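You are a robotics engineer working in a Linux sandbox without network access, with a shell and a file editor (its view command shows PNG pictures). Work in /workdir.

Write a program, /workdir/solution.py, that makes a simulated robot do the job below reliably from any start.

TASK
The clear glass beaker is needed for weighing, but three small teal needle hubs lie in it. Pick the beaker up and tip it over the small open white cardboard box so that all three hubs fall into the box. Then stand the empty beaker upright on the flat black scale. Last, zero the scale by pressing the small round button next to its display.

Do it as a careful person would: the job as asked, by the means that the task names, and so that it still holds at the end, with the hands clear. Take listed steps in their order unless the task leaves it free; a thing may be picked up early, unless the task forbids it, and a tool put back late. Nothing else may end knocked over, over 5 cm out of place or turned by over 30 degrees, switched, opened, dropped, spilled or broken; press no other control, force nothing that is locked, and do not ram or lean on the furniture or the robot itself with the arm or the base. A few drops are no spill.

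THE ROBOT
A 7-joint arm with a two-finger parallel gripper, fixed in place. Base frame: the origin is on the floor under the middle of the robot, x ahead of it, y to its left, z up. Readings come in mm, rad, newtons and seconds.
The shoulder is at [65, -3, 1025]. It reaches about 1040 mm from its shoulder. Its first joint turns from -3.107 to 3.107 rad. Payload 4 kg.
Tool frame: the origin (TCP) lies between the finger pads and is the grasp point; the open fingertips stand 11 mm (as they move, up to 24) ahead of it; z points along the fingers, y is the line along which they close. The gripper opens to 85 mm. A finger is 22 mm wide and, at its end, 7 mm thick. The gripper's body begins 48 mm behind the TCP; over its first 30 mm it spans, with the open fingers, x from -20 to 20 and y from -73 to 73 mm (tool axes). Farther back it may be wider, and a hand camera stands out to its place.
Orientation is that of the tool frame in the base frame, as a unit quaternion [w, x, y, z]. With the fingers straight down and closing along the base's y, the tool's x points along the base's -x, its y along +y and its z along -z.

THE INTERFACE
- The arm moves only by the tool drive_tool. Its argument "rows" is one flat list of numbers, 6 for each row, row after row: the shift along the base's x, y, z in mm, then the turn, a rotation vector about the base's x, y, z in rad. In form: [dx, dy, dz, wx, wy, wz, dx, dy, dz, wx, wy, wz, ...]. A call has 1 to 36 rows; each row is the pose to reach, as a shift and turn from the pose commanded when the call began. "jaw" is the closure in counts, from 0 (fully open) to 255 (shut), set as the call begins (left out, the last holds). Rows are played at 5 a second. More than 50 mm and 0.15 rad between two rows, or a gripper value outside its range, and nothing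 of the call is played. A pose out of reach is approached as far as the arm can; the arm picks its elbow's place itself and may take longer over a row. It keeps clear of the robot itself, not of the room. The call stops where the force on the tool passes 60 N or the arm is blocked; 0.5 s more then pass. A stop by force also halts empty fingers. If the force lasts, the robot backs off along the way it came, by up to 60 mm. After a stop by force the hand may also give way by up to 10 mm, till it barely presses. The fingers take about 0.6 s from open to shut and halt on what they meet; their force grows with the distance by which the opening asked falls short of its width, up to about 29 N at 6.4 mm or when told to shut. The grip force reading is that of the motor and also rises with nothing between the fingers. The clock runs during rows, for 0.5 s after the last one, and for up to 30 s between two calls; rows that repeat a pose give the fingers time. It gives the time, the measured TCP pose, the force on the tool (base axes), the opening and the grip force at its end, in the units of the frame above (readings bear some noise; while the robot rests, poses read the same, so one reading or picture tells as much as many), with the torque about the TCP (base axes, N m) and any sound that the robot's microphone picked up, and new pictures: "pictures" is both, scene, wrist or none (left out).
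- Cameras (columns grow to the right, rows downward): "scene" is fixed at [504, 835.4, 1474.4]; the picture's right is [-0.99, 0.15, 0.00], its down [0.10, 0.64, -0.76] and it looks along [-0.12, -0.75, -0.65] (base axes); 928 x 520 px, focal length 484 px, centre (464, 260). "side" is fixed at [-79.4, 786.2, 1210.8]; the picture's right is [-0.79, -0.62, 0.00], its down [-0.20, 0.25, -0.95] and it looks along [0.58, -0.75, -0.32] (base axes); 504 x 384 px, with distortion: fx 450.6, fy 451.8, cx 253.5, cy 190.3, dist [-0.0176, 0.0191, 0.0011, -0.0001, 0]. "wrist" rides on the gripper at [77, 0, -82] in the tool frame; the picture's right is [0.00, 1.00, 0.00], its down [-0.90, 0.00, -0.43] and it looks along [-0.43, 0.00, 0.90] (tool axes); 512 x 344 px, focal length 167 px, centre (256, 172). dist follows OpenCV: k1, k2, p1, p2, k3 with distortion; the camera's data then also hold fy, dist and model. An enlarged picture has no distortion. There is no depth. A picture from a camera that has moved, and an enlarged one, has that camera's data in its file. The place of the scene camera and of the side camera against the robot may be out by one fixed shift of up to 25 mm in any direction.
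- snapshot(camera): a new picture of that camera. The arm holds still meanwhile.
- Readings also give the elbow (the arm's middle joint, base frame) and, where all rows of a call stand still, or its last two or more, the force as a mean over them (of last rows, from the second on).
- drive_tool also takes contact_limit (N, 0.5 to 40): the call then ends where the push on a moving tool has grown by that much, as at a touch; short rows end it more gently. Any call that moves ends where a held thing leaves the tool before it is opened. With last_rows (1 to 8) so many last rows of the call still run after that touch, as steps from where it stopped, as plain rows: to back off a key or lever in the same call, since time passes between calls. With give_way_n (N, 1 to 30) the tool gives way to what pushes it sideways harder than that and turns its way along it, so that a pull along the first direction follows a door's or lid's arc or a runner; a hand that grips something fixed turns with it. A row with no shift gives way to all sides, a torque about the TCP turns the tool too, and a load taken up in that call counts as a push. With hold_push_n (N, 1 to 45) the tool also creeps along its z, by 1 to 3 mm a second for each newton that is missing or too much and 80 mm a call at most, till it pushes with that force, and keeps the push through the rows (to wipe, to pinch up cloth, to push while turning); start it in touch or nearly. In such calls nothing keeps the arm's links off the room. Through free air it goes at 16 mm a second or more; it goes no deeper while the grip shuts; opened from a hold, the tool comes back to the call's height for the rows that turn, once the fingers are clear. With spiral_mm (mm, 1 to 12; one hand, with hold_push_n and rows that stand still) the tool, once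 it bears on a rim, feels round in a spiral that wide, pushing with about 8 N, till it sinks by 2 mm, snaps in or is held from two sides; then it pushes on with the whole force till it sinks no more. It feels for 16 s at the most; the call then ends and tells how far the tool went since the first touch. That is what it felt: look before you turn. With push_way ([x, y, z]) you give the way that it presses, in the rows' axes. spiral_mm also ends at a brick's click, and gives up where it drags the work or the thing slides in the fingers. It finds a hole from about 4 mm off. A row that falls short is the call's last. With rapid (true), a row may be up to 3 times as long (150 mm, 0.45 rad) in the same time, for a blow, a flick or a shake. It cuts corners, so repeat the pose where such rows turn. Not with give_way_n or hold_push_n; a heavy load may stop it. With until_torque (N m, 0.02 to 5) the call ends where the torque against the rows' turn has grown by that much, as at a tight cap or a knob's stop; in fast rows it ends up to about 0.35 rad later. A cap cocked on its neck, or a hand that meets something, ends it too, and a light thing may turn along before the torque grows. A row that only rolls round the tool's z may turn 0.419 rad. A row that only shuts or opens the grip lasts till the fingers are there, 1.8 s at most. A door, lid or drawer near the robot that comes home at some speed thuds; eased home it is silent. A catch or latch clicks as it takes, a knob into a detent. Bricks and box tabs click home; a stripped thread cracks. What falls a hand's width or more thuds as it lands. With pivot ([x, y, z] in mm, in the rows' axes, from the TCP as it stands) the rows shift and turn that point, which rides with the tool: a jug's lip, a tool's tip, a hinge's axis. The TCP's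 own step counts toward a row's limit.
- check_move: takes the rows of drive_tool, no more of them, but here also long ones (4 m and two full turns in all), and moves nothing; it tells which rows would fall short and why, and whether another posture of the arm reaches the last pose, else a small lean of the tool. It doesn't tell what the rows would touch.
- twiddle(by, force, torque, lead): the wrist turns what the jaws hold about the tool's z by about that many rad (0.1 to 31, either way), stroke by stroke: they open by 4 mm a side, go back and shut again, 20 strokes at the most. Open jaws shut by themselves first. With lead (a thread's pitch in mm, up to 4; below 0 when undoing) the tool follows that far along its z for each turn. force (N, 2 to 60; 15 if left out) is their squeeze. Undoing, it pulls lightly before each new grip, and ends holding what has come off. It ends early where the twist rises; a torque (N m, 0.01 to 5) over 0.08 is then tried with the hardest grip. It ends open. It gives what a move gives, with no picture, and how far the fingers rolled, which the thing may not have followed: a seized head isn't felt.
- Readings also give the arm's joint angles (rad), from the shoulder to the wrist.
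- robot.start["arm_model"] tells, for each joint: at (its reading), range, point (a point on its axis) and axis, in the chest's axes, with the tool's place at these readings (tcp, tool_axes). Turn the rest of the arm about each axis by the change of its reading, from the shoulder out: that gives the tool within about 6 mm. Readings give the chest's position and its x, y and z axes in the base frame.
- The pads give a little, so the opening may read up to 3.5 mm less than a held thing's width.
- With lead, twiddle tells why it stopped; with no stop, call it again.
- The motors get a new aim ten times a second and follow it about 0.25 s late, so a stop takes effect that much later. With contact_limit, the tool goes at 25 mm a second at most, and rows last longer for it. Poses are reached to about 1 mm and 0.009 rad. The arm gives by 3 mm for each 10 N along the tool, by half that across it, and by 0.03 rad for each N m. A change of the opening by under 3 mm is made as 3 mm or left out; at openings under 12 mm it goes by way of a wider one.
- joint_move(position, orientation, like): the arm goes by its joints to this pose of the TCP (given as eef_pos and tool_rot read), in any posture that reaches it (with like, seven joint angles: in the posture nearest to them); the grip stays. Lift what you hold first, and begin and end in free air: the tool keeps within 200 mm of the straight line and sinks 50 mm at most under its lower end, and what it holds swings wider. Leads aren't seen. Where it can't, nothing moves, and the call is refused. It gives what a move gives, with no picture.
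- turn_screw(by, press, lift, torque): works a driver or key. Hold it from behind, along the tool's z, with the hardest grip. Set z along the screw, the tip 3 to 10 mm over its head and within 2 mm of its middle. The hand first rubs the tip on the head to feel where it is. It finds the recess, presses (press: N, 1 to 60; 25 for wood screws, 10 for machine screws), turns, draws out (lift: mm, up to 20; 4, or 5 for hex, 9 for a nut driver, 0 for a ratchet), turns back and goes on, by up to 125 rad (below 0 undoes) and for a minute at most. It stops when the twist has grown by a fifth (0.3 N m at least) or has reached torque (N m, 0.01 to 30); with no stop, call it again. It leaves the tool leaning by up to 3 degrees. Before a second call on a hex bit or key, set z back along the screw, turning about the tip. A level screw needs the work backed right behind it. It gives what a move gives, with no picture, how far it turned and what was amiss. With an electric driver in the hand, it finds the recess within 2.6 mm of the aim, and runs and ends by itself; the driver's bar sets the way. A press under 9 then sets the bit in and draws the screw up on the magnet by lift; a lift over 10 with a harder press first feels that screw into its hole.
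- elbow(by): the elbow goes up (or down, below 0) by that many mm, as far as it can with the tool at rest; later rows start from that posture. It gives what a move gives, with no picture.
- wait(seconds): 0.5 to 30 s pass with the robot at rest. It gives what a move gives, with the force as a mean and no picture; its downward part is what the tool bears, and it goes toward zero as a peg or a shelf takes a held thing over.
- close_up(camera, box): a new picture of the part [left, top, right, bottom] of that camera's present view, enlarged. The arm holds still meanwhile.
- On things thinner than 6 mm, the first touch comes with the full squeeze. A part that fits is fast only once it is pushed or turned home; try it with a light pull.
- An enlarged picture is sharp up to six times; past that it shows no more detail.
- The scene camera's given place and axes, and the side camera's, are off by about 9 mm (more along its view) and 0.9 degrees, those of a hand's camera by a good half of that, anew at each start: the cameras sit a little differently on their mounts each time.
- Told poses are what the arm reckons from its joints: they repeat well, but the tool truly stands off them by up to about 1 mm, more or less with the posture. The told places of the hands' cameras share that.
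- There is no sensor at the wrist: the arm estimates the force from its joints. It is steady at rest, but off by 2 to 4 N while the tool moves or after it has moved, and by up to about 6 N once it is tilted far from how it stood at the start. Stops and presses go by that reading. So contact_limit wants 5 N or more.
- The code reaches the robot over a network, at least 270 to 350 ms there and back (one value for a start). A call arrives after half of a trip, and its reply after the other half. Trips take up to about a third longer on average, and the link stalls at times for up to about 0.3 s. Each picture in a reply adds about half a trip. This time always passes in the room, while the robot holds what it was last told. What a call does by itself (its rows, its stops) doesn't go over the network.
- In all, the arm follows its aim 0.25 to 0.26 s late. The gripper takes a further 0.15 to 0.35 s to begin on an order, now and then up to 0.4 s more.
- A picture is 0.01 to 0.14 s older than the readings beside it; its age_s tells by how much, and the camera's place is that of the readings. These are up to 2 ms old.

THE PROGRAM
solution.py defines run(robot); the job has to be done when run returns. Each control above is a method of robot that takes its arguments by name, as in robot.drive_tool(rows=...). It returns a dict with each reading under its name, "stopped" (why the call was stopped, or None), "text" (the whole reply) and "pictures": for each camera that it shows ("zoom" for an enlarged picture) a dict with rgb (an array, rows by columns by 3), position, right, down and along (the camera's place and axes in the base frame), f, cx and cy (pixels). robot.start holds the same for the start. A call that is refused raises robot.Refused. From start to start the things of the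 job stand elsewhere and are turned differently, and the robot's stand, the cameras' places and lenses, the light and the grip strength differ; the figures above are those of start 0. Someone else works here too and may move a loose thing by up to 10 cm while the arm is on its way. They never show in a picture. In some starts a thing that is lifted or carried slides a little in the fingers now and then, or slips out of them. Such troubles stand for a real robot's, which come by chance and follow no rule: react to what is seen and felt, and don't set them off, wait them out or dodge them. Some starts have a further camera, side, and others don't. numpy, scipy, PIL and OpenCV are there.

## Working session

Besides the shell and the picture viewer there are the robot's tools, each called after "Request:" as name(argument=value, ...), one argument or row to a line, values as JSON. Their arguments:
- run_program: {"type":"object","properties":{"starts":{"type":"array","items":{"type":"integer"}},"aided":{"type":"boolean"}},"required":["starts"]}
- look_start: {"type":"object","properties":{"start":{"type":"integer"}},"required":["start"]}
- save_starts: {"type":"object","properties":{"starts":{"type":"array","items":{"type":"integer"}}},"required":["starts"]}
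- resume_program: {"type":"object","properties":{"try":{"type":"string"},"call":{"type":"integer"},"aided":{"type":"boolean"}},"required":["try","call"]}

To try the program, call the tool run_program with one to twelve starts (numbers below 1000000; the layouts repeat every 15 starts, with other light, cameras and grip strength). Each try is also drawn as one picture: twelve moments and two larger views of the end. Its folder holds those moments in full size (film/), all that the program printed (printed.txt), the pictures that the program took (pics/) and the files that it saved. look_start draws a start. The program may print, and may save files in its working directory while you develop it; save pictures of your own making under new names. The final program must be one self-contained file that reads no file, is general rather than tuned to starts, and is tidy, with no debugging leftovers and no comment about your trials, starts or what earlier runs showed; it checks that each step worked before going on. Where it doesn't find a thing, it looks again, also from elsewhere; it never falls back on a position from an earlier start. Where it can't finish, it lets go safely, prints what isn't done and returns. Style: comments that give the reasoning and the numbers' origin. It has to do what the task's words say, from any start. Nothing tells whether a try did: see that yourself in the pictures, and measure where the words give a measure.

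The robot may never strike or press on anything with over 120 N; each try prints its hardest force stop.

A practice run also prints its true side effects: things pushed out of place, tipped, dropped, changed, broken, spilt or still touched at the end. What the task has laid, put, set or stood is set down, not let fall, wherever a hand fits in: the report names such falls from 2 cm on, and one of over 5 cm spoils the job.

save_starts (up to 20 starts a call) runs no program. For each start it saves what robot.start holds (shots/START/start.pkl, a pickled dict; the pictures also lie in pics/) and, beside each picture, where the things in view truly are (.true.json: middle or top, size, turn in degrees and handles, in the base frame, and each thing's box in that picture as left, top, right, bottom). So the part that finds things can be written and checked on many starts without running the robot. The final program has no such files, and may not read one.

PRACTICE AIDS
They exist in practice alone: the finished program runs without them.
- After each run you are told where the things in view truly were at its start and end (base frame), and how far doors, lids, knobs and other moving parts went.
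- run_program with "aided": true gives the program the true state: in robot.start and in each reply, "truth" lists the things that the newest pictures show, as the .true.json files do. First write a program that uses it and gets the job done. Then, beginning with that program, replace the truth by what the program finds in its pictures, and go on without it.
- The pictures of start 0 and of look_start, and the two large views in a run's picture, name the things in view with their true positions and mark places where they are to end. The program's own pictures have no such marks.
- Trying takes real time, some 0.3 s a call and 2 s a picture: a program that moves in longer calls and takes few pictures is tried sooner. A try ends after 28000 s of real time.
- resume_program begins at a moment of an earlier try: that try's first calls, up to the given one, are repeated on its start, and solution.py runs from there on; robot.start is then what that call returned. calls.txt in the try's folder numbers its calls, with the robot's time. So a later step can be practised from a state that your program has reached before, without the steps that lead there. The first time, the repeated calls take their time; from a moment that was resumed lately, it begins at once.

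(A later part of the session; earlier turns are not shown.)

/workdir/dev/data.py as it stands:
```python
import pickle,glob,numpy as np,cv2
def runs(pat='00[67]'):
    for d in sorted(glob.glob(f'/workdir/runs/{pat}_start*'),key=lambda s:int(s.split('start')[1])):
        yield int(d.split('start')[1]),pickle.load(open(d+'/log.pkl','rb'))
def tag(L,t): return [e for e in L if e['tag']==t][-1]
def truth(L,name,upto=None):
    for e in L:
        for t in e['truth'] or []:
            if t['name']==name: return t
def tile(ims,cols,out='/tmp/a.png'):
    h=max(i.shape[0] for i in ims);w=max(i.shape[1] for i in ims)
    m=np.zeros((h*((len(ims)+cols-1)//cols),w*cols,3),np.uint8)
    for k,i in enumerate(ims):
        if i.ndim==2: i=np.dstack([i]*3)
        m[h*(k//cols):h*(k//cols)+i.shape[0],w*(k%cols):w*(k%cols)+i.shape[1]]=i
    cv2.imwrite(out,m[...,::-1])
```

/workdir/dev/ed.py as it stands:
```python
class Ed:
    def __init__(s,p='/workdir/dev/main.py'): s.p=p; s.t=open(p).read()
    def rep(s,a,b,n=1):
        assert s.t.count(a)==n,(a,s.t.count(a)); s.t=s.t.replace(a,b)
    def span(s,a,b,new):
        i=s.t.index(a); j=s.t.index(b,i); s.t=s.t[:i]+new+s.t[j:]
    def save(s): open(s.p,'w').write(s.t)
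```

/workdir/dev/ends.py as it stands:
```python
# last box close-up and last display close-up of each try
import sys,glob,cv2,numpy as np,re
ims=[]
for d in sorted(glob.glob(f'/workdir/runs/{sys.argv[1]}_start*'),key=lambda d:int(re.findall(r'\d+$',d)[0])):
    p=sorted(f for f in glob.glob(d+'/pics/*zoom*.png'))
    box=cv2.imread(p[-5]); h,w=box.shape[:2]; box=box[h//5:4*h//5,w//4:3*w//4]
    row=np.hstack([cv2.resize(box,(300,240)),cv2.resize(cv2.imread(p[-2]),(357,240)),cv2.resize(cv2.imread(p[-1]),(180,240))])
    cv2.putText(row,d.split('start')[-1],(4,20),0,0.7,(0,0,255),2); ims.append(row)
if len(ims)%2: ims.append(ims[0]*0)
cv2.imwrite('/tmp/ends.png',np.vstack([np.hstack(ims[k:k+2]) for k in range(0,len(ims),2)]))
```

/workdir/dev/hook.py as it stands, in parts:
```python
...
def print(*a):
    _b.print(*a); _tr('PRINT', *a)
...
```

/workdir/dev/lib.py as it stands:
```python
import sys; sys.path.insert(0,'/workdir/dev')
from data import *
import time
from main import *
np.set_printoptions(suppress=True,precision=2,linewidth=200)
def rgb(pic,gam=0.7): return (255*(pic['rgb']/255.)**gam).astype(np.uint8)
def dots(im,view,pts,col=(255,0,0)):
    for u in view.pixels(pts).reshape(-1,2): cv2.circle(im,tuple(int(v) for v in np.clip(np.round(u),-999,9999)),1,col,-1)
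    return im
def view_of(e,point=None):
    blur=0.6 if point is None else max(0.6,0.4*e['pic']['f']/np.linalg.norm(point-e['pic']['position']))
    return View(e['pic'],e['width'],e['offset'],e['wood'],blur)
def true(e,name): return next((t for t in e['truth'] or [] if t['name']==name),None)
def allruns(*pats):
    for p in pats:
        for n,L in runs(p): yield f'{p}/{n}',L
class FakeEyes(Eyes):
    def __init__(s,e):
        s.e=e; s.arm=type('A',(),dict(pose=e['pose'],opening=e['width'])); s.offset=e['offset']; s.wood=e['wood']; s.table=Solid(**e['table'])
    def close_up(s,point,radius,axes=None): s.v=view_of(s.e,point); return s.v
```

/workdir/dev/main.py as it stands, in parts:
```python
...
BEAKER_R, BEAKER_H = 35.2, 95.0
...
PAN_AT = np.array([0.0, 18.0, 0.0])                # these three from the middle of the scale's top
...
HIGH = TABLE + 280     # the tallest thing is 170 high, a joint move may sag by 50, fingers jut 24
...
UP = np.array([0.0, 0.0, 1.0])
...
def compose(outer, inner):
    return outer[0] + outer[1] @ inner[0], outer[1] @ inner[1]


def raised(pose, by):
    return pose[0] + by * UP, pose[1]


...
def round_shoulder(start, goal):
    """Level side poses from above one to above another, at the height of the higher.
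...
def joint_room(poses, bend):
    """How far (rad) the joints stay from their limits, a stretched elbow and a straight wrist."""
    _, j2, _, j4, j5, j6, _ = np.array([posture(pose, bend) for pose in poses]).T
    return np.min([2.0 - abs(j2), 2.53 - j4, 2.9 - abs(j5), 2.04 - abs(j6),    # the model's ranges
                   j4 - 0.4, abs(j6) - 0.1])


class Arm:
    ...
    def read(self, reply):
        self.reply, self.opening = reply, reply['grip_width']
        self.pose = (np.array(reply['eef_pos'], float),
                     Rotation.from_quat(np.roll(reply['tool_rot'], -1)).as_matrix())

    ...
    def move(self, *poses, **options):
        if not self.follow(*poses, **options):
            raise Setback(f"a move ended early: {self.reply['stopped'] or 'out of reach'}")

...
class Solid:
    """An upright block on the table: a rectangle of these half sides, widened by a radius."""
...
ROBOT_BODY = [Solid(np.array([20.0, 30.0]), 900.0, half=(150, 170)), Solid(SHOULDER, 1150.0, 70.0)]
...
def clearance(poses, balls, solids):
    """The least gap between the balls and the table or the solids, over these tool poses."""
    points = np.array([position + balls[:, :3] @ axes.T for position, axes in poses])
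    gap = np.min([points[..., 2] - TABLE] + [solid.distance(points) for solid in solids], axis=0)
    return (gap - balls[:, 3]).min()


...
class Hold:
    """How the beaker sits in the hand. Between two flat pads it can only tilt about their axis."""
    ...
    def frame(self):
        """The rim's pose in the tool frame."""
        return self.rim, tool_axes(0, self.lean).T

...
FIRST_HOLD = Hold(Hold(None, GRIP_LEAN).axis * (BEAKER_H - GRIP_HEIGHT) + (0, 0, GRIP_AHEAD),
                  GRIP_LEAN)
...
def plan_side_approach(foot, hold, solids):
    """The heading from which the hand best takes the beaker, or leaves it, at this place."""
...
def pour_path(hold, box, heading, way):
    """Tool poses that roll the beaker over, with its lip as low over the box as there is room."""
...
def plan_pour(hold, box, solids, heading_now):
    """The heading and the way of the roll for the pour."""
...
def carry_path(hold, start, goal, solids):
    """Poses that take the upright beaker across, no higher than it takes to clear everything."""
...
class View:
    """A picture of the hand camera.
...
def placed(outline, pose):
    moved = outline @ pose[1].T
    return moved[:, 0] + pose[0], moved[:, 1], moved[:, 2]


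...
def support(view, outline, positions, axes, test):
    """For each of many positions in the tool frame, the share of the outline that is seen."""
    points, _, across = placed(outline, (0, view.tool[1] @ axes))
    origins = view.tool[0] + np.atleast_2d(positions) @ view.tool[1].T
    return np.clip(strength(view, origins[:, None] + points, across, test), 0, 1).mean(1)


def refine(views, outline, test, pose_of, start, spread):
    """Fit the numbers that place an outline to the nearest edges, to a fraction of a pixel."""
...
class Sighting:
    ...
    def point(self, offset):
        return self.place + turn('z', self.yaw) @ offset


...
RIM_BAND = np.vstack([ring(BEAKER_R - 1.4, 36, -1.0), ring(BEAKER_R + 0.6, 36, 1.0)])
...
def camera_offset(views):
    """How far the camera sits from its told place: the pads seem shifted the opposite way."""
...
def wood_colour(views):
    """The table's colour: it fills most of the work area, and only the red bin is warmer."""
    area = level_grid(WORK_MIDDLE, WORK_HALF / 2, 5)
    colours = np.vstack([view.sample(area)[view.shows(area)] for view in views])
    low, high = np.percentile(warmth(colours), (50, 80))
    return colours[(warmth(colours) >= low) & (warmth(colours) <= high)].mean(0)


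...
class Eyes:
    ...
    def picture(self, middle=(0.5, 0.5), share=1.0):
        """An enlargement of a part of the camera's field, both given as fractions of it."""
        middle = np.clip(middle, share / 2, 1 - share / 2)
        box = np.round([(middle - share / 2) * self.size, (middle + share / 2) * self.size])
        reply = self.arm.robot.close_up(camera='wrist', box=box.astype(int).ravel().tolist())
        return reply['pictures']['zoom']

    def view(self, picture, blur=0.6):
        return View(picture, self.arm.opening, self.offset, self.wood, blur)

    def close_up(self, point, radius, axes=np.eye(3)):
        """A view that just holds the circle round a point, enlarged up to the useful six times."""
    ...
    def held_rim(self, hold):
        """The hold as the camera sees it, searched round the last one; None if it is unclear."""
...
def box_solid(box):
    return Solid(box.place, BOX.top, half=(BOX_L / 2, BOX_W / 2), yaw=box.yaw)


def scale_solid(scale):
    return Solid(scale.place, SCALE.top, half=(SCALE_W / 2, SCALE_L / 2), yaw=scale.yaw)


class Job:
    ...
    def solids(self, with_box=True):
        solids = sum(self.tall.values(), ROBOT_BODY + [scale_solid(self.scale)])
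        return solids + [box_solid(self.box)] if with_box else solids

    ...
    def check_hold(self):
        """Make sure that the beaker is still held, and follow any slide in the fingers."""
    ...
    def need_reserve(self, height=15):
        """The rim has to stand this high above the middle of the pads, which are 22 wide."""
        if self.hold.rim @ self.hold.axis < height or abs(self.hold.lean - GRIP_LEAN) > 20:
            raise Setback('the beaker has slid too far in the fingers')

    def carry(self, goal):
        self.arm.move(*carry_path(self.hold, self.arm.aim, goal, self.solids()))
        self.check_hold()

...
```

View /workdir/runs/015_start210/film.png

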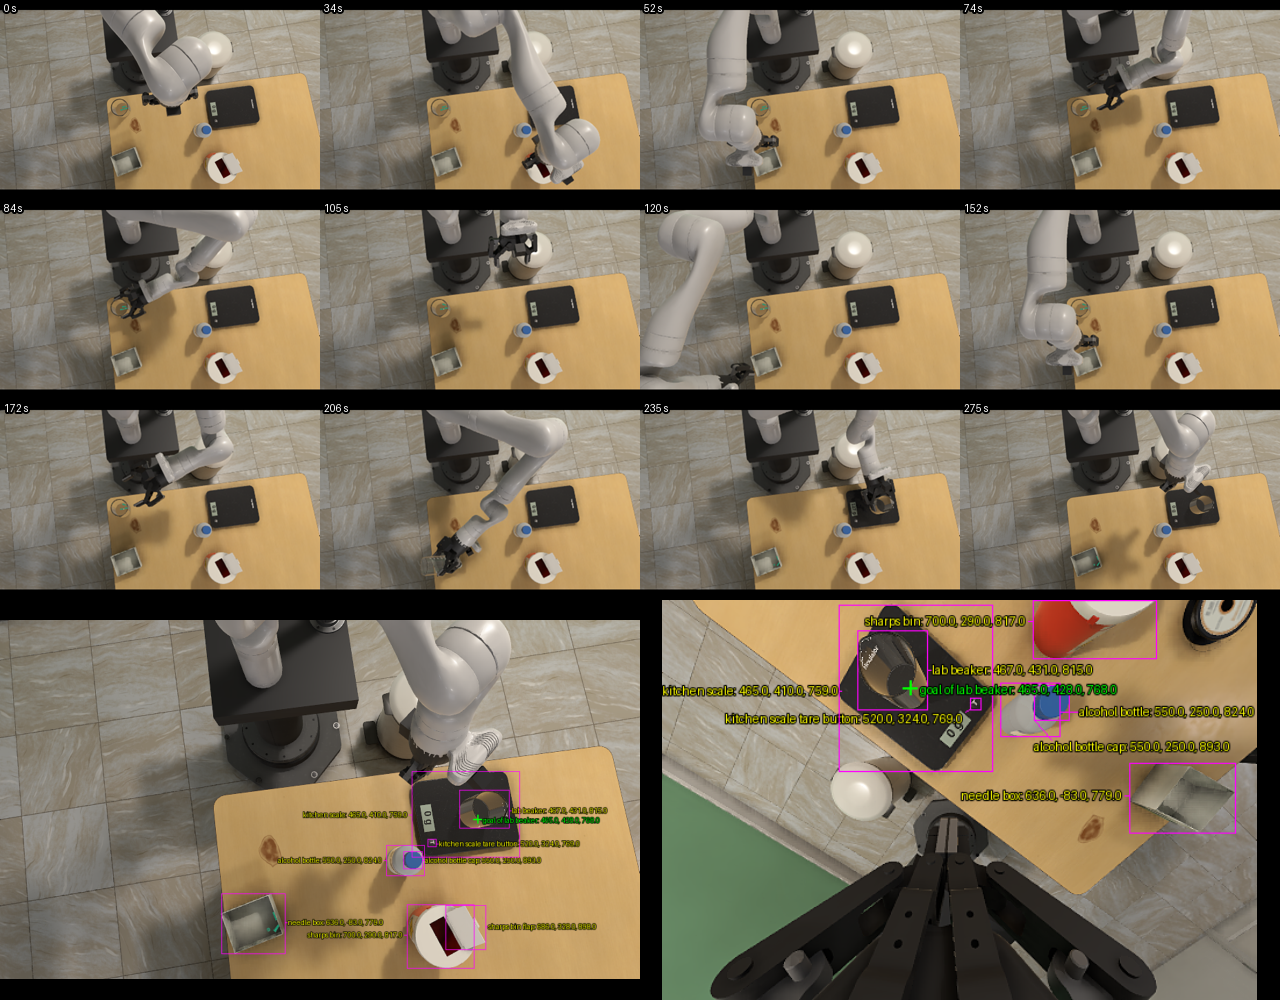

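```bash
cd /workdir; python3 dev/ends.py 016; cat > /tmp/t6.py <<'E'
exec(open('dev/lib.py').read())
import json,glob,re
from PIL import Image
def load(f):
    j=json.load(open(f[:-4]+'.json')); j={a:np.array(b) if isinstance(b,list) else b for a,b in j.items()}; j['rgb']=np.array(Image.open(f).convert('RGB')); return j
ims=[]
for d in sorted(glob.glob('runs/01[56]_start*'),key=lambda d:int(re.findall(r'\d+$',d)[0])):
    P=[load(f) for f in sorted(glob.glob(d+'/pics/*zoom*.png'))]
    off=camera_offset([View(P[k],85.2,np.zeros(3),np.zeros(3)) for k in (1,3,5)])
    wood=wood_colour([View(P[k],85.2,off,np.zeros(3)) for k in (0,2,4)])
    def hold(k,h):
        tool=View(P[k],69,off,wood).tool
        e=dict(pic=P[k],pose=tool,width=69,offset=off,wood=wood,table=vars(Solid(np.zeros(2),0)))
        return FakeEyes(e).held_rim(h)
    n=len(P); first=n-19
    seqs=[[first+j for j in (0,1,2,3,7,9,10)]]
    if first>14: seqs.insert(0,[14,15] if first<32 else [14,15,16])
    out=[]
    for seq in seqs:
        h0=h=hold(seq[0],FIRST_HOLD); r=[]
        for k in seq[1:]:
            h=hold(k,h) or h; r.append(f'{np.linalg.norm(h.rim-h0.rim):.0f}/{h.lean-h0.lean:.0f}')
        out.append(' '.join(r))
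    print(d[-3:],n,' | '.join(out))
    if first>14: ims+=[cv2.resize(rgb(P[k]),(400,269)) for k in (14,15,16,17)]
tile(ims,4)
E
python3 /tmp/t6.py
```

```text
203 33 0/-0 0/-0 1/-0 1/-2 1/-1 1/-1
204 33 0/0 0/-1 0/0 2/-3 2/-4 2/-3
205 33 0/0 1/-1 1/-1 1/-1 2/-2 0/-3
206 33 0/0 0/-2 1/-1 1/-1 0/-2 0/-0
207 33 0/0 2/-0 2/-1 4/-2 7/-3 15/-9
208 33 0/0 2/-1 2/-3 5/-5 5/-4 8/-5
209 33 0/1 3/-3 3/-3 8/-8 8/-8 8/-8
210 49 20/-0 | 0/0 0/-0 0/-0 0/-0 0/-0 4/-5
211 33 0/0 0/0 0/-1 0/-1 0/0 0/0
212 33 0/0 6/-1 6/-1 8/-5 8/-6 8/-6
213 33 0/-0 0/-0 0/-0 0/-1 0/-1 4/-3Traceback (most recent call last):
  File "/tmp/t6.py", line 22, in <module>
    h=hold(k,h) or h; r.append(f'{np.linalg.norm(h.rim-h0.rim):.0f}/{h.lean-h0.lean:.0f}')
      ~~~~^^^^^
  File "/tmp/t6.py", line 14, in hold
    return FakeEyes(e).held_rim(h)
           ~~~~~~~~~~~~~~~~~~~~^^^
  File "/workdir/dev/main.py", line 779, in held_rim
    rim, axes = compose(self.arm.pose, hold.frame)
                                       ^^^^^^^^^^
AttributeError: 'NoneType' object has no attribute 'frame'
```

View /tmp/ends.png

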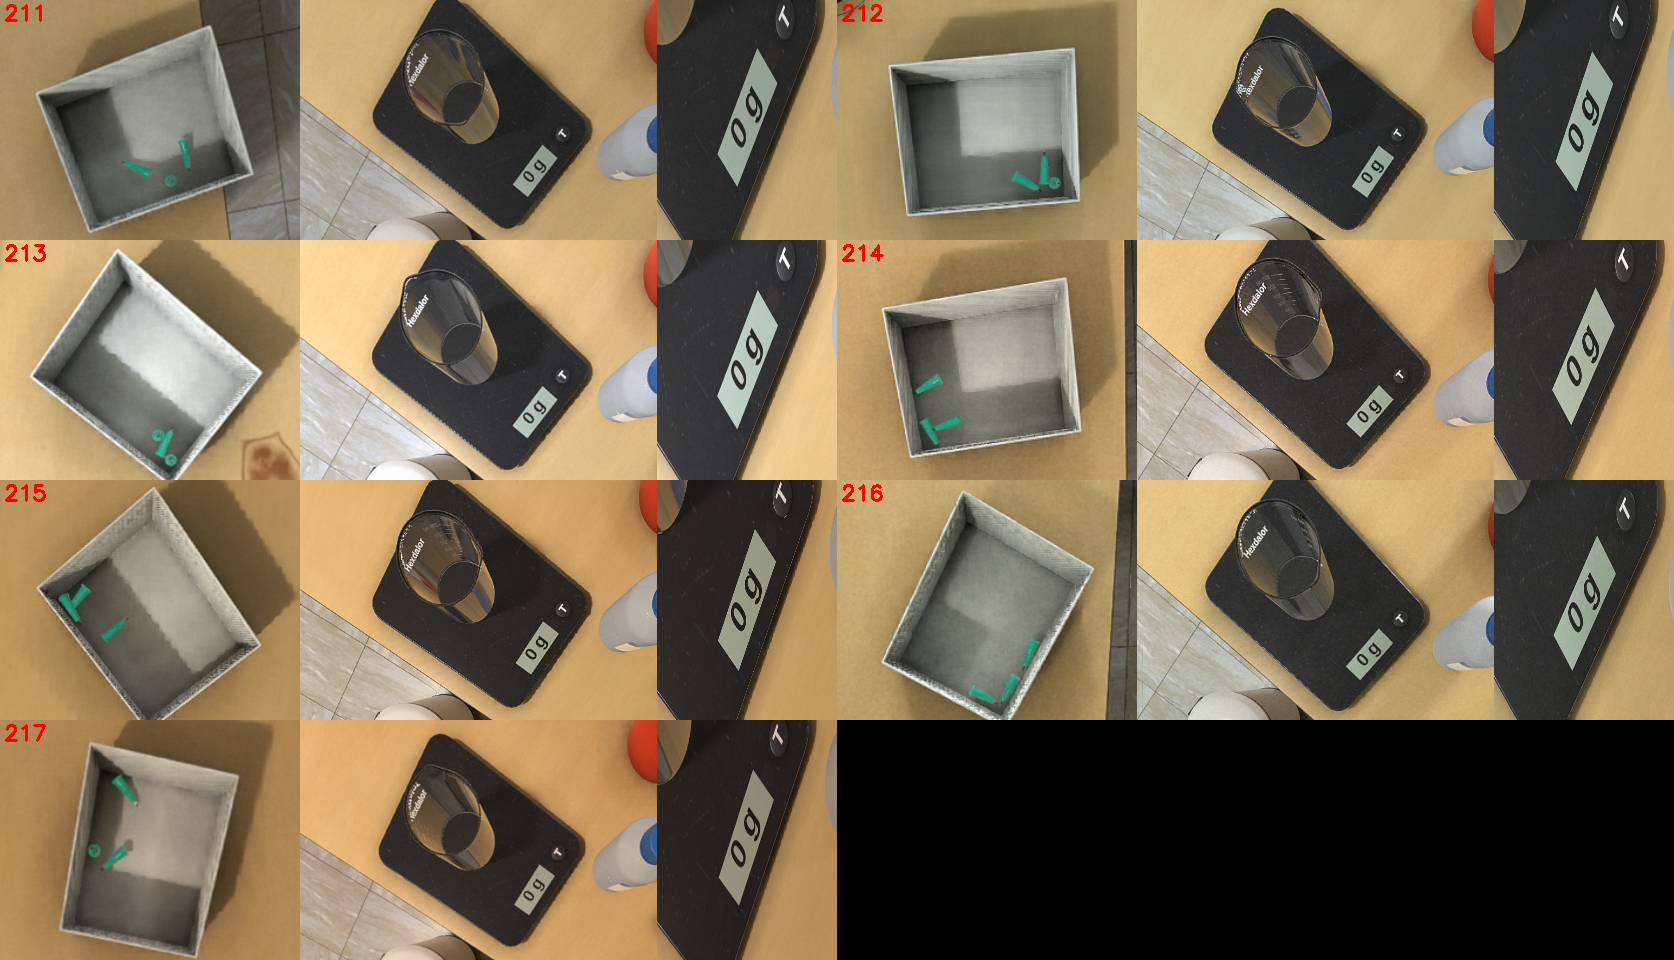

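View /tmp/a.png

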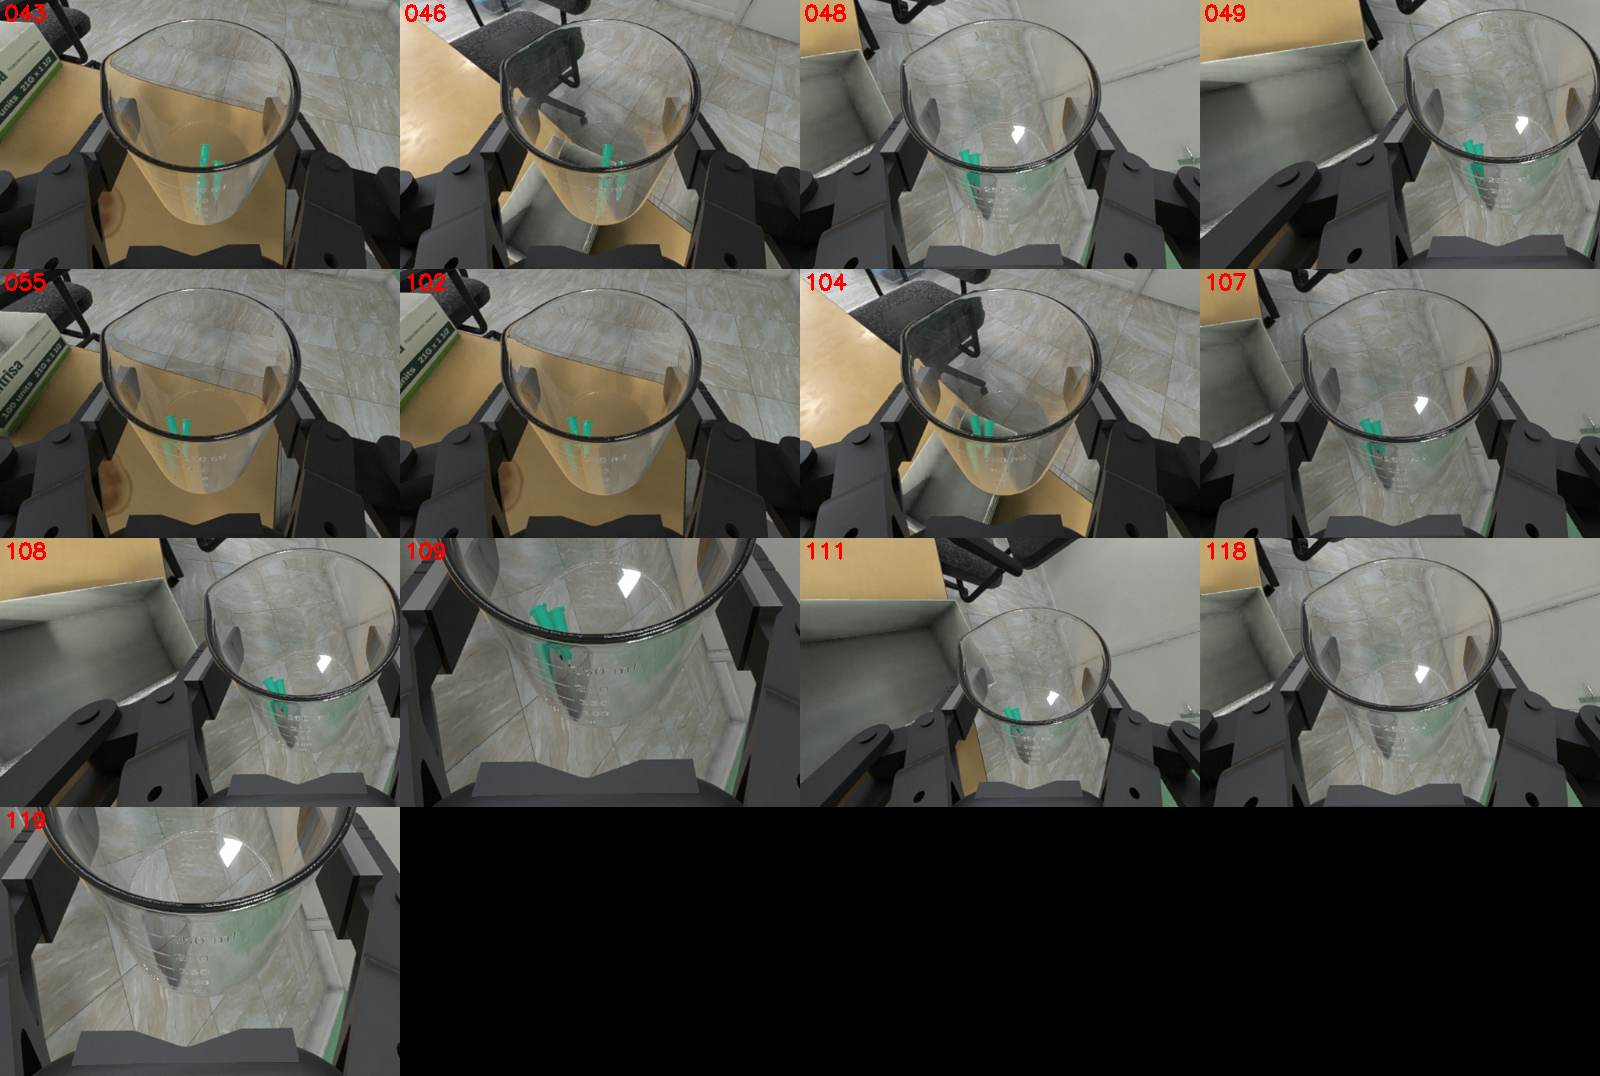

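```bash
cd /workdir; python3 - <<'E'
import glob,cv2,numpy as np
for s in (214,215,216,217): print(s,len(glob.glob(f'/workdir/runs/016_start{s}/pics/*zoom*.png')))
p=sorted(glob.glob('/workdir/runs/016_start214/pics/*zoom*.png'))
ims=[]
for k,f in enumerate(p):
    if k<13: continue
    im=cv2.resize(cv2.imread(f),(240,161)); cv2.putText(im,str(k),(4,20),0,0.7,(0,0,255),2); ims.append(im)
while len(ims)%7: ims.append(ims[0]*0)
cv2.imwrite('/tmp/b.png',np.vstack([np.hstack(ims[k:k+7]) for k in range(0,len(ims),7)]))
E
```

```text
214 51
215 33
216 49
217 33
```

View /tmp/b.png

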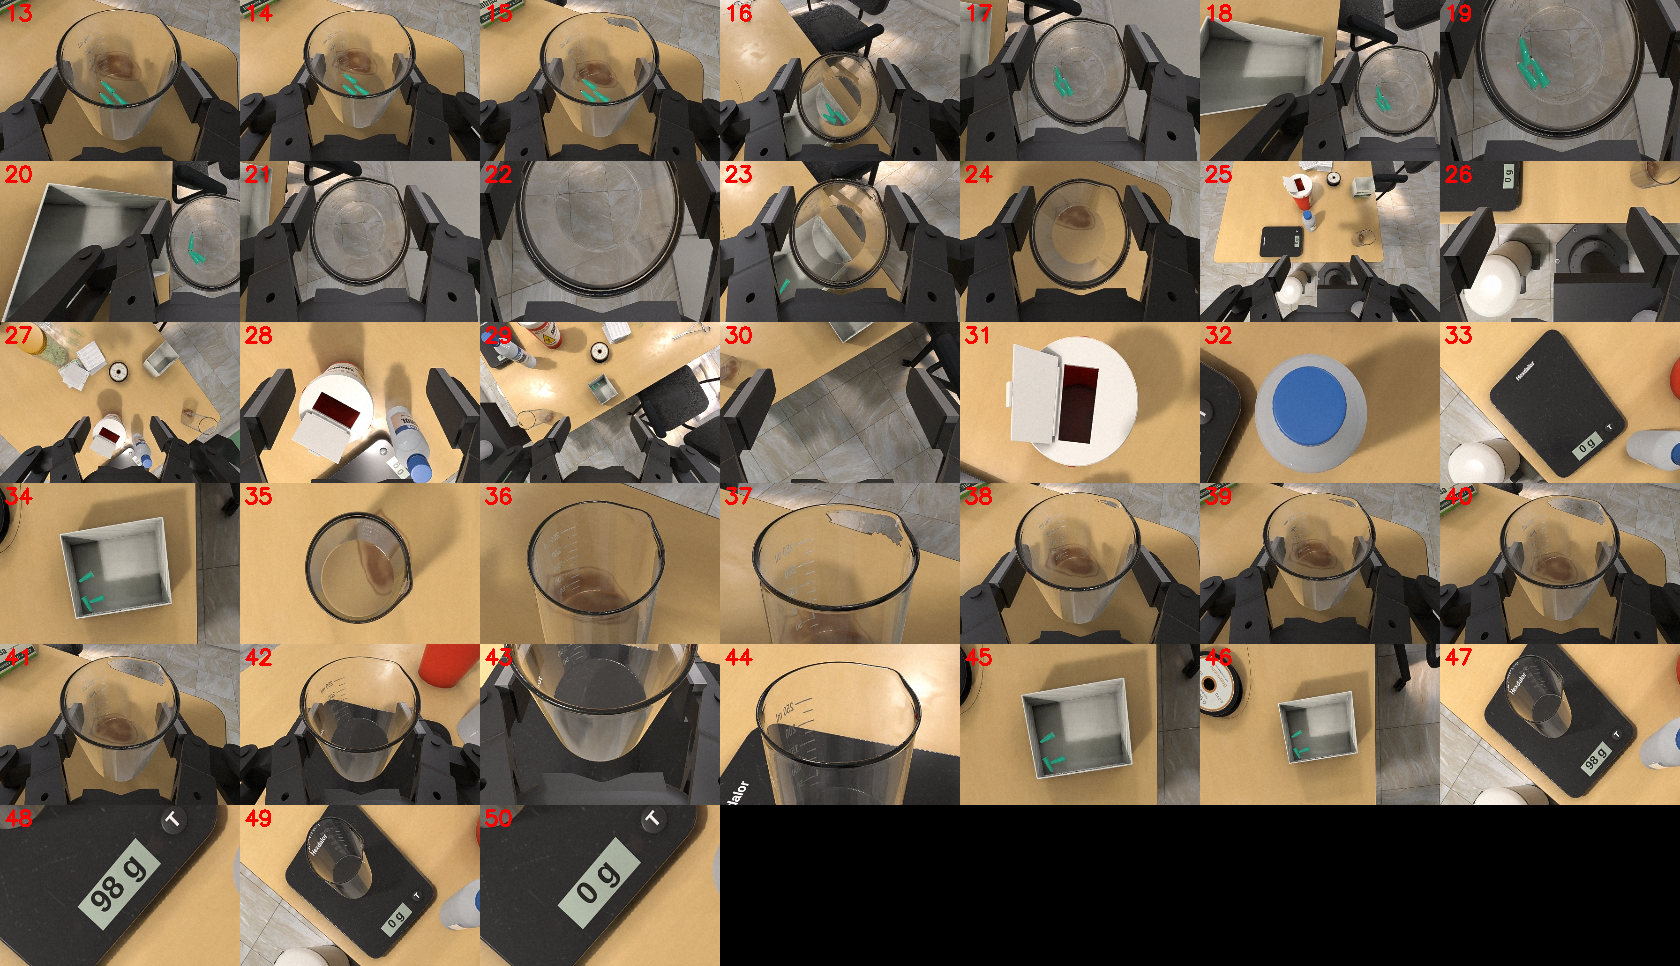

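```bash
cd /workdir; cat > /tmp/t7.py <<'E'
exec(open('dev/lib.py').read())
import json,glob,re
from PIL import Image
def load(f):
    j=json.load(open(f[:-4]+'.json')); j={a:np.array(b) if isinstance(b,list) else b for a,b in j.items()}; j['rgb']=np.array(Image.open(f).convert('RGB')); return j
ims=[]
std=[0,1,2,3,7,9,10]
for s,seqs in ((214,[[14,15,16,17,21,23,24],[39,40,41,42]]),(215,[[14+j for j in std]]),(216,[[14,15],[30+j for j in std]]),(217,[[14+j for j in std]])):
    P=[load(f) for f in sorted(glob.glob(f'runs/016_start{s}/pics/*zoom*.png'))]
    off=camera_offset([View(P[k],85.2,np.zeros(3),np.zeros(3)) for k in (1,3,5)])
    wood=wood_colour([View(P[k],85.2,off,np.zeros(3)) for k in (0,2,4)])
    for seq in seqs:
        h=FIRST_HOLD; h0=None; r=[]
        for k in seq:
            tool=View(P[k],69,off,wood).tool
            fe=FakeEyes(dict(pic=P[k],pose=tool,width=69,offset=off,wood=wood,table=vars(Solid(np.zeros(2),0))))
            g=fe.held_rim(h); h=g or h; h0=h0 or h
            r.append(f'{np.linalg.norm(h.rim-h0.rim):.0f}/{h.lean-h0.lean:.0f}(res {h.rim@h.axis:.0f})' if g else 'None')
            if s==214 and k<25 or s==216 and k==15: ims.append(cv2.resize(dots(rgb(P[k]),fe.v,placed(RIM_BAND,compose(tool,h.frame))[0]),(400,269)))
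        print(s,' '.join(r))
tile(ims,4)
E
python3 /tmp/t7.py
```

```text
214 0/0(res 33) 0/0(res 33) 23/15(res 12) 48/-10(res -14) 48/-11(res -13) 49/-9(res -14) 48/-7(res -14)
214 0/0(res 34) 0/0(res 34) 0/0(res 34) 1/-1(res 33)
215 0/0(res 34) 0/-0(res 33) 0/-1(res 33) 0/-1(res 33) 4/-4(res 36) 4/-4(res 36) 13/-4(res 28)
216 0/0(res 34) 19/-1(res 14)
216 0/0(res 34) 1/2(res 35) 1/0(res 34) 4/2(res 38) 6/-1(res 40) 6/-1(res 40) 8/3(res 42)
217 0/0(res 33) 0/-0(res 33) 0/-0(res 33) 0/-0(res 33) 0/-0(res 33) 0/-0(res 33) 0/-0(res 33)
```

View /tmp/a.png

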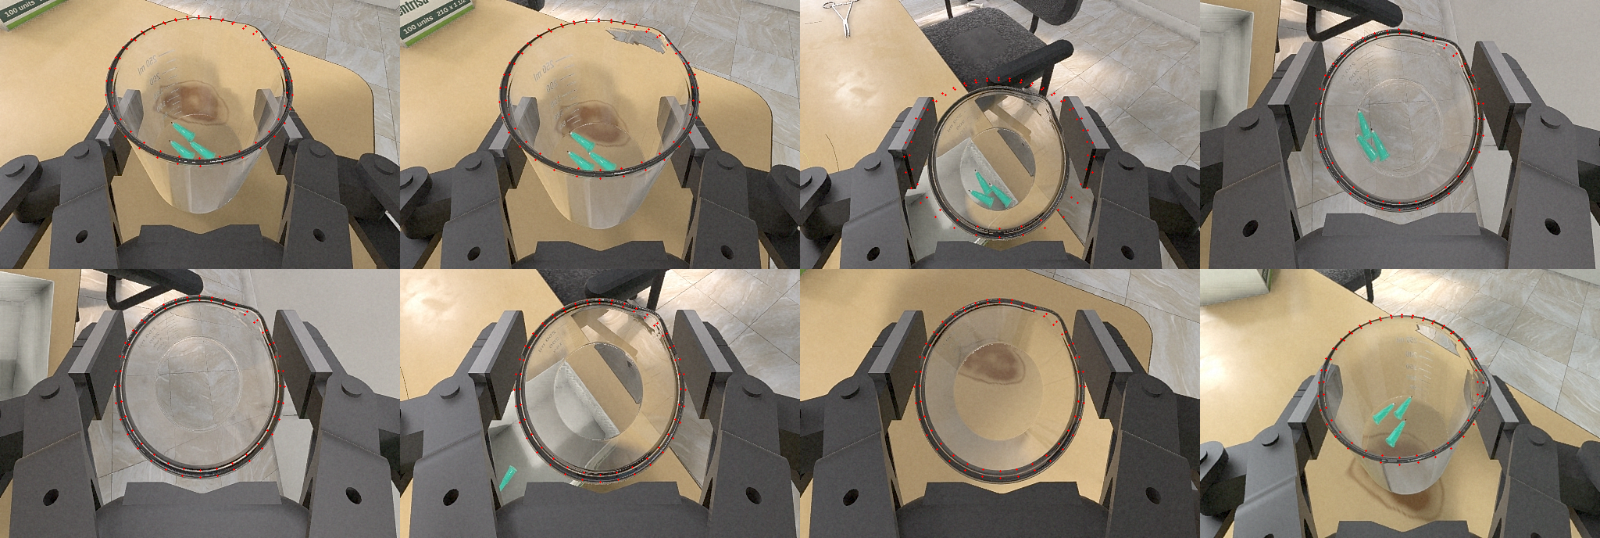

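```bash
cd /workdir; cp dev/main.py dev/main_v2.py; cat > /tmp/e.py <<'E'
import sys; sys.path.insert(0,'dev')
from ed import Ed
e=Ed()
e.rep('''SHUT_TIP = 24.0                                    # how far shut fingers stand ahead of the TCP
''','''SHUT_TIP = 24.0                                    # how far shut fingers stand ahead of the TCP
PAD_BELOW = 14.0                                   # and the leaning pads' lowest corner under it
''')
e.rep('''    def upright(self, foot, heading):
''','''    @property
    def reserve(self):
        """How high the rim stands above the TCP."""
        return self.rim @ self.axis

    def upright(self, foot, heading):
''')
e.span('''def carry_path(hold, start, goal, solids):''','''def plan_press''','''def carry_path(hold, start, goal, solids):
    """Poses that take the upright beaker to above the goal, no higher than it takes."""
    path = round_shoulder(start, goal)
    # It has to clear everything even if it slides down to its lip; 15 is for errors of sight.
    lowest = Hold(hold.rim - (hold.reserve + PAD_BELOW) * hold.axis, hold.lean)
    balls = np.vstack([hold.balls(), lowest.balls()])
    while clearance(path, balls, solids) < 15 and path[0][0][2] < HIGH:
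        path = [raised(pose, 10) for pose in path]
    return path


''')
e.span('''def wood_colour(views):''','''def wood_colour(views):''','''def fit_hold(view, last):
    """The hold that best fits a picture of the rim, with the share of the rim that bears it out."""
    # The beaker can slide down until its lip is at the pads and, while tipped, 24 the other way.
    down = last.reserve + PAD_BELOW + 3
    shifts = np.mgrid[-8:8.1:1.0, 0:1, 24:-down:-1.5].reshape(3, -1).T
    tries = []
    for tilt in np.arange(-16, 16.1, 2):
        axes = Hold(last.rim, last.lean + tilt).frame[1]
        rims = last.rim + shifts @ axes.T
        # Of two fits that are about as good, the one nearer to the last hold wins.
        scores = support(view, RIM_BAND, rims, axes, lighter)
        scores -= 0.002 * (abs(tilt) + np.linalg.norm(shifts, axis=1))
        tries.append((scores.max(), (*rims[scores.argmax()], last.lean + tilt)))

    def pose_of(_, numbers):
        return compose(view.tool, Hold(numbers[:3], numbers[3]).frame)
    *rim, lean = refine([view], RIM_BAND, lighter, pose_of, max(tries)[1], (5, 2, 5, 8))
    hold = Hold(np.array(rim), lean)
    return hold, support(view, RIM_BAND, *hold.frame, lighter)[0]


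''')
e.span('''        view = self.close_up(rim, BEAKER_R + 18, axes)
''','''    def teal_in_beaker''','''        # A rim that has come nearer to the camera needs the wider picture.
        for margin in (18, 40):
            seen, share = fit_hold(self.close_up(rim, BEAKER_R + margin, axes), hold)
            if share > 0.45:
                return seen
        return None

''')
e.rep('''        if self.hold.rim @ self.hold.axis < height or''','''        if self.hold.reserve < height or''')
e.span('''    def carry(self, goal):''','''    def set_down''','''    def carry_above(self, goal):
        self.arm.move(*carry_path(self.hold, self.arm.aim, goal, self.solids()))
        self.check_hold()

    def bring_over(self, foot):
        """Carry the beaker to 45 above a place, upright however it has slid on the way."""
        foot, heading = foot + 45 * UP, plan_side_approach(foot, self.hold, self.solids())
        self.carry_above(self.hold.upright(foot, heading))
        self.arm.move(self.hold.upright(foot, heading))
        self.check_hold()
        self.arm.move(self.hold.upright(foot, heading))

''')
e.rep('''        self.carry(aiming[0])
        self.arm.move(*aiming)
        self.check_hold()
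''','''        self.carry_above(aiming[0])
        self.need_reserve()
        self.arm.move(*aiming)
        self.check_hold()
        self.need_reserve()
''')
e.save()
E
python3 /tmp/e.py; awk 'length>100{print FNR": "$0}' dev/main.py
cat > /tmp/t8.py <<'E'
exec(open('dev/lib.py').read())
import main_v2 as B, json, glob
from PIL import Image
def load(f):
    j=json.load(open(f[:-4]+'.json')); j={a:np.array(b) if isinstance(b,list) else b for a,b in j.items()}; j['rgb']=np.array(Image.open(f).convert('RGB')); return j
P=[load(f) for f in sorted(glob.glob('runs/016_start214/pics/*zoom*.png'))]
off=camera_offset([View(P[k],85.2,np.zeros(3),np.zeros(3)) for k in (1,3,5)]); wood=wood_colour([View(P[k],85.2,off,np.zeros(3)) for k in (0,2,4)])
h=FIRST_HOLD
for k in (14,15,16,17,21,23,24):
    v=View(P[k],69,off,wood,0.4*P[k]['f']/85); t=time.process_time(); h,sh=fit_hold(v,h); print(214,k,h.rim,round(h.lean,1),round(h.reserve),round(float(sh),2),round(time.process_time()-t,2))
class FB(B.Eyes):
    __init__=FakeEyes.__init__; close_up=FakeEyes.close_up
shares=[];diff=[];far=[]
for n,L in allruns('009','010','011','012','013'):
    for e in L:
        if e['tag'].endswith('held_rim') and e['hold']:
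            h=Hold(**e['hold']); fb=FB(e); old=fb.held_rim(h); new,sh=fit_hold(fb.v,h); shares.append(sh)
            diff.append(np.linalg.norm(old.rim-new.rim) if old else -1)
            if diff[-1]>1.5 or diff[-1]<0: print(n,e['tag'],old,new,sh)
            low=Hold(h.rim-20*h.axis,h.lean); far.append(np.linalg.norm(fit_hold(fb.v,low)[0].rim-new.rim))
print(len(shares),np.percentile(shares,(0,2,10,50,100)),np.max(diff),np.percentile(far,(50,95,100)))
E
python3 /tmp/t8.py
```

```text
214 14 [33.75  0.02 -5.04] 68.2 33 0.82 0.26
214 15 [33.8   0.04 -5.13] 68.4 33 0.82 0.25
214 16 [-13.62  -0.03   4.39] 61.1 -14 0.77 0.25
214 17 [-13.96   0.08   4.05] 58.5 -14 0.86 0.1
214 21 [-13.63  -0.06   4.17] 56.5 -14 0.81 0.12
214 23 [-14.22   0.05   3.33] 59.4 -14 0.76 0.1
214 24 [-13.97  -0.07   4.3 ] 60.8 -14 0.74 0.11
204 [0.56 0.68 0.72 0.78 0.93] 0.0 [0.   0.11 5.08]
```

```bash
cd /workdir; sed -i 's/            if share > 0.45:/            if share > 0.55:/' dev/main.py; cat > /tmp/t9.py <<'E'
exec(open('dev/lib.py').read())
import main_v2 as B
lay={}
for n,L in allruns('006','007','008','009','010','011','012','013'):
    k=int(n.split('/')[1])%15
    if k in lay: continue
    T={}
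    for e in L:
        for t in e.get('truth') or []: T.setdefault(t['name'],t)
    lay[k]=T
print(sorted(lay)); print(lay[1]['needle box'])
for k,T in sorted(lay.items()):
    c=lambda n:np.array(T[n]['centre'],float)
    yaw=[v for a,v in T['needle box'].items() if a in('yaw','turn','turned')][0]
    box=box_solid(Sighting(c('needle box'),yaw,1)); sc=Sighting(np.append(c('kitchen scale')[:2],768),0,1)
    sol=ROBOT_BODY+[scale_solid(sc),Solid(c('sharps bin'),920,75),Solid(c('alcohol bottle'),870,31),Solid(c('alcohol bottle'),901,17)]
    foot=np.append(c('lab beaker')[:2],750); H=FIRST_HOLD
    h=plan_side_approach(foot,H,sol+[box]); start=raised(H.upright(foot,h),20)
    plan=plan_pour(H,box,sol,h); aim=raised(pour_path(H,box,*plan)[0],70)
    pan=sc.point(PAN_AT); goal=H.upright(pan+45*UP,plan_side_approach(pan,H,sol+[box]))
    out=[]
    for a,b in ((start,aim),(aim,goal),(aim,raised(start,25))):
        p=carry_path(H,a,b,sol+[box]); q=B.carry_path(H,a,b,sol+[box])
        out.append(f'z {q[0][0][2]:.0f}->{p[0][0][2]:.0f} room {joint_room(q,-1):.2f}->{joint_room(p,-1):.2f}')
    print(k,' | '.join(out))
E
python3 /tmp/t9.py
```

```text
[0, 1, 2, 3, 4, 5, 6, 7, 8, 9, 10, 11, 12, 13, 14]
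{'name': 'needle box', 'centre': [622.0, -101.0, 779.0], 'size': [105.0, 85.0, 58.0], 'yaw': 100.0, 'tilt': 0, 'foot_top_z': [750.0, 808.0]}
0 z 948->948 room 0.29->0.29 | z 998->1028 room 0.40->0.44 | z 948->948 room 0.29->0.29
1 z 948->948 room 0.28->0.28 | z 1008->1038 room 0.40->0.45 | z 948->948 room 0.28->0.28
2 z 948->948 room 0.32->0.32 | z 1008->1038 room 0.44->0.49 | z 948->948 room 0.32->0.32
3 z 948->948 room 0.50->0.50 | z 1008->1038 room 0.40->0.45 | z 948->948 room 0.50->0.50
4 z 948->948 room 0.27->0.27 | z 1008->1038 room 0.37->0.43 | z 948->948 room 0.27->0.27
5 z 948->948 room 0.33->0.33 | z 1008->1038 room 0.44->0.49 | z 948->948 room 0.33->0.33
6 z 948->948 room 0.30->0.30 | z 1008->1038 room 0.45->0.50 | z 948->948 room 0.30->0.30
7 z 948->948 room 0.32->0.32 | z 1008->1038 room 0.37->0.42 | z 948->948 room 0.32->0.32
8 z 948->948 room 0.25->0.25 | z 1008->1038 room 0.37->0.43 | z 948->948 room 0.25->0.25
9 z 948->948 room 0.25->0.25 | z 1008->1038 room 0.37->0.43 | z 948->948 room 0.25->0.25
10 z 948->948 room 0.31->0.31 | z 1008->1038 room 0.45->0.50 | z 948->948 room 0.31->0.31
11 z 948->948 room 0.34->0.34 | z 1008->1038 room 0.37->0.42 | z 948->948 room 0.34->0.34
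12 z 948->948 room 0.32->0.32 | z 998->1028 room 0.37->0.41 | z 948->948 room 0.32->0.32
13 z 948->948 room 0.32->0.32 | z 1008->1038 room 0.37->0.42 | z 948->948 room 0.32->0.32
14 z 948->948 room 0.45->0.45 | z 988->1028 room 0.40->0.44 | z 948->948 room 0.45->0.45
```

```bash
cd /workdir; cp dev/main.py solution.py; python3 -c "import solution"
```

```text
(no output)
```

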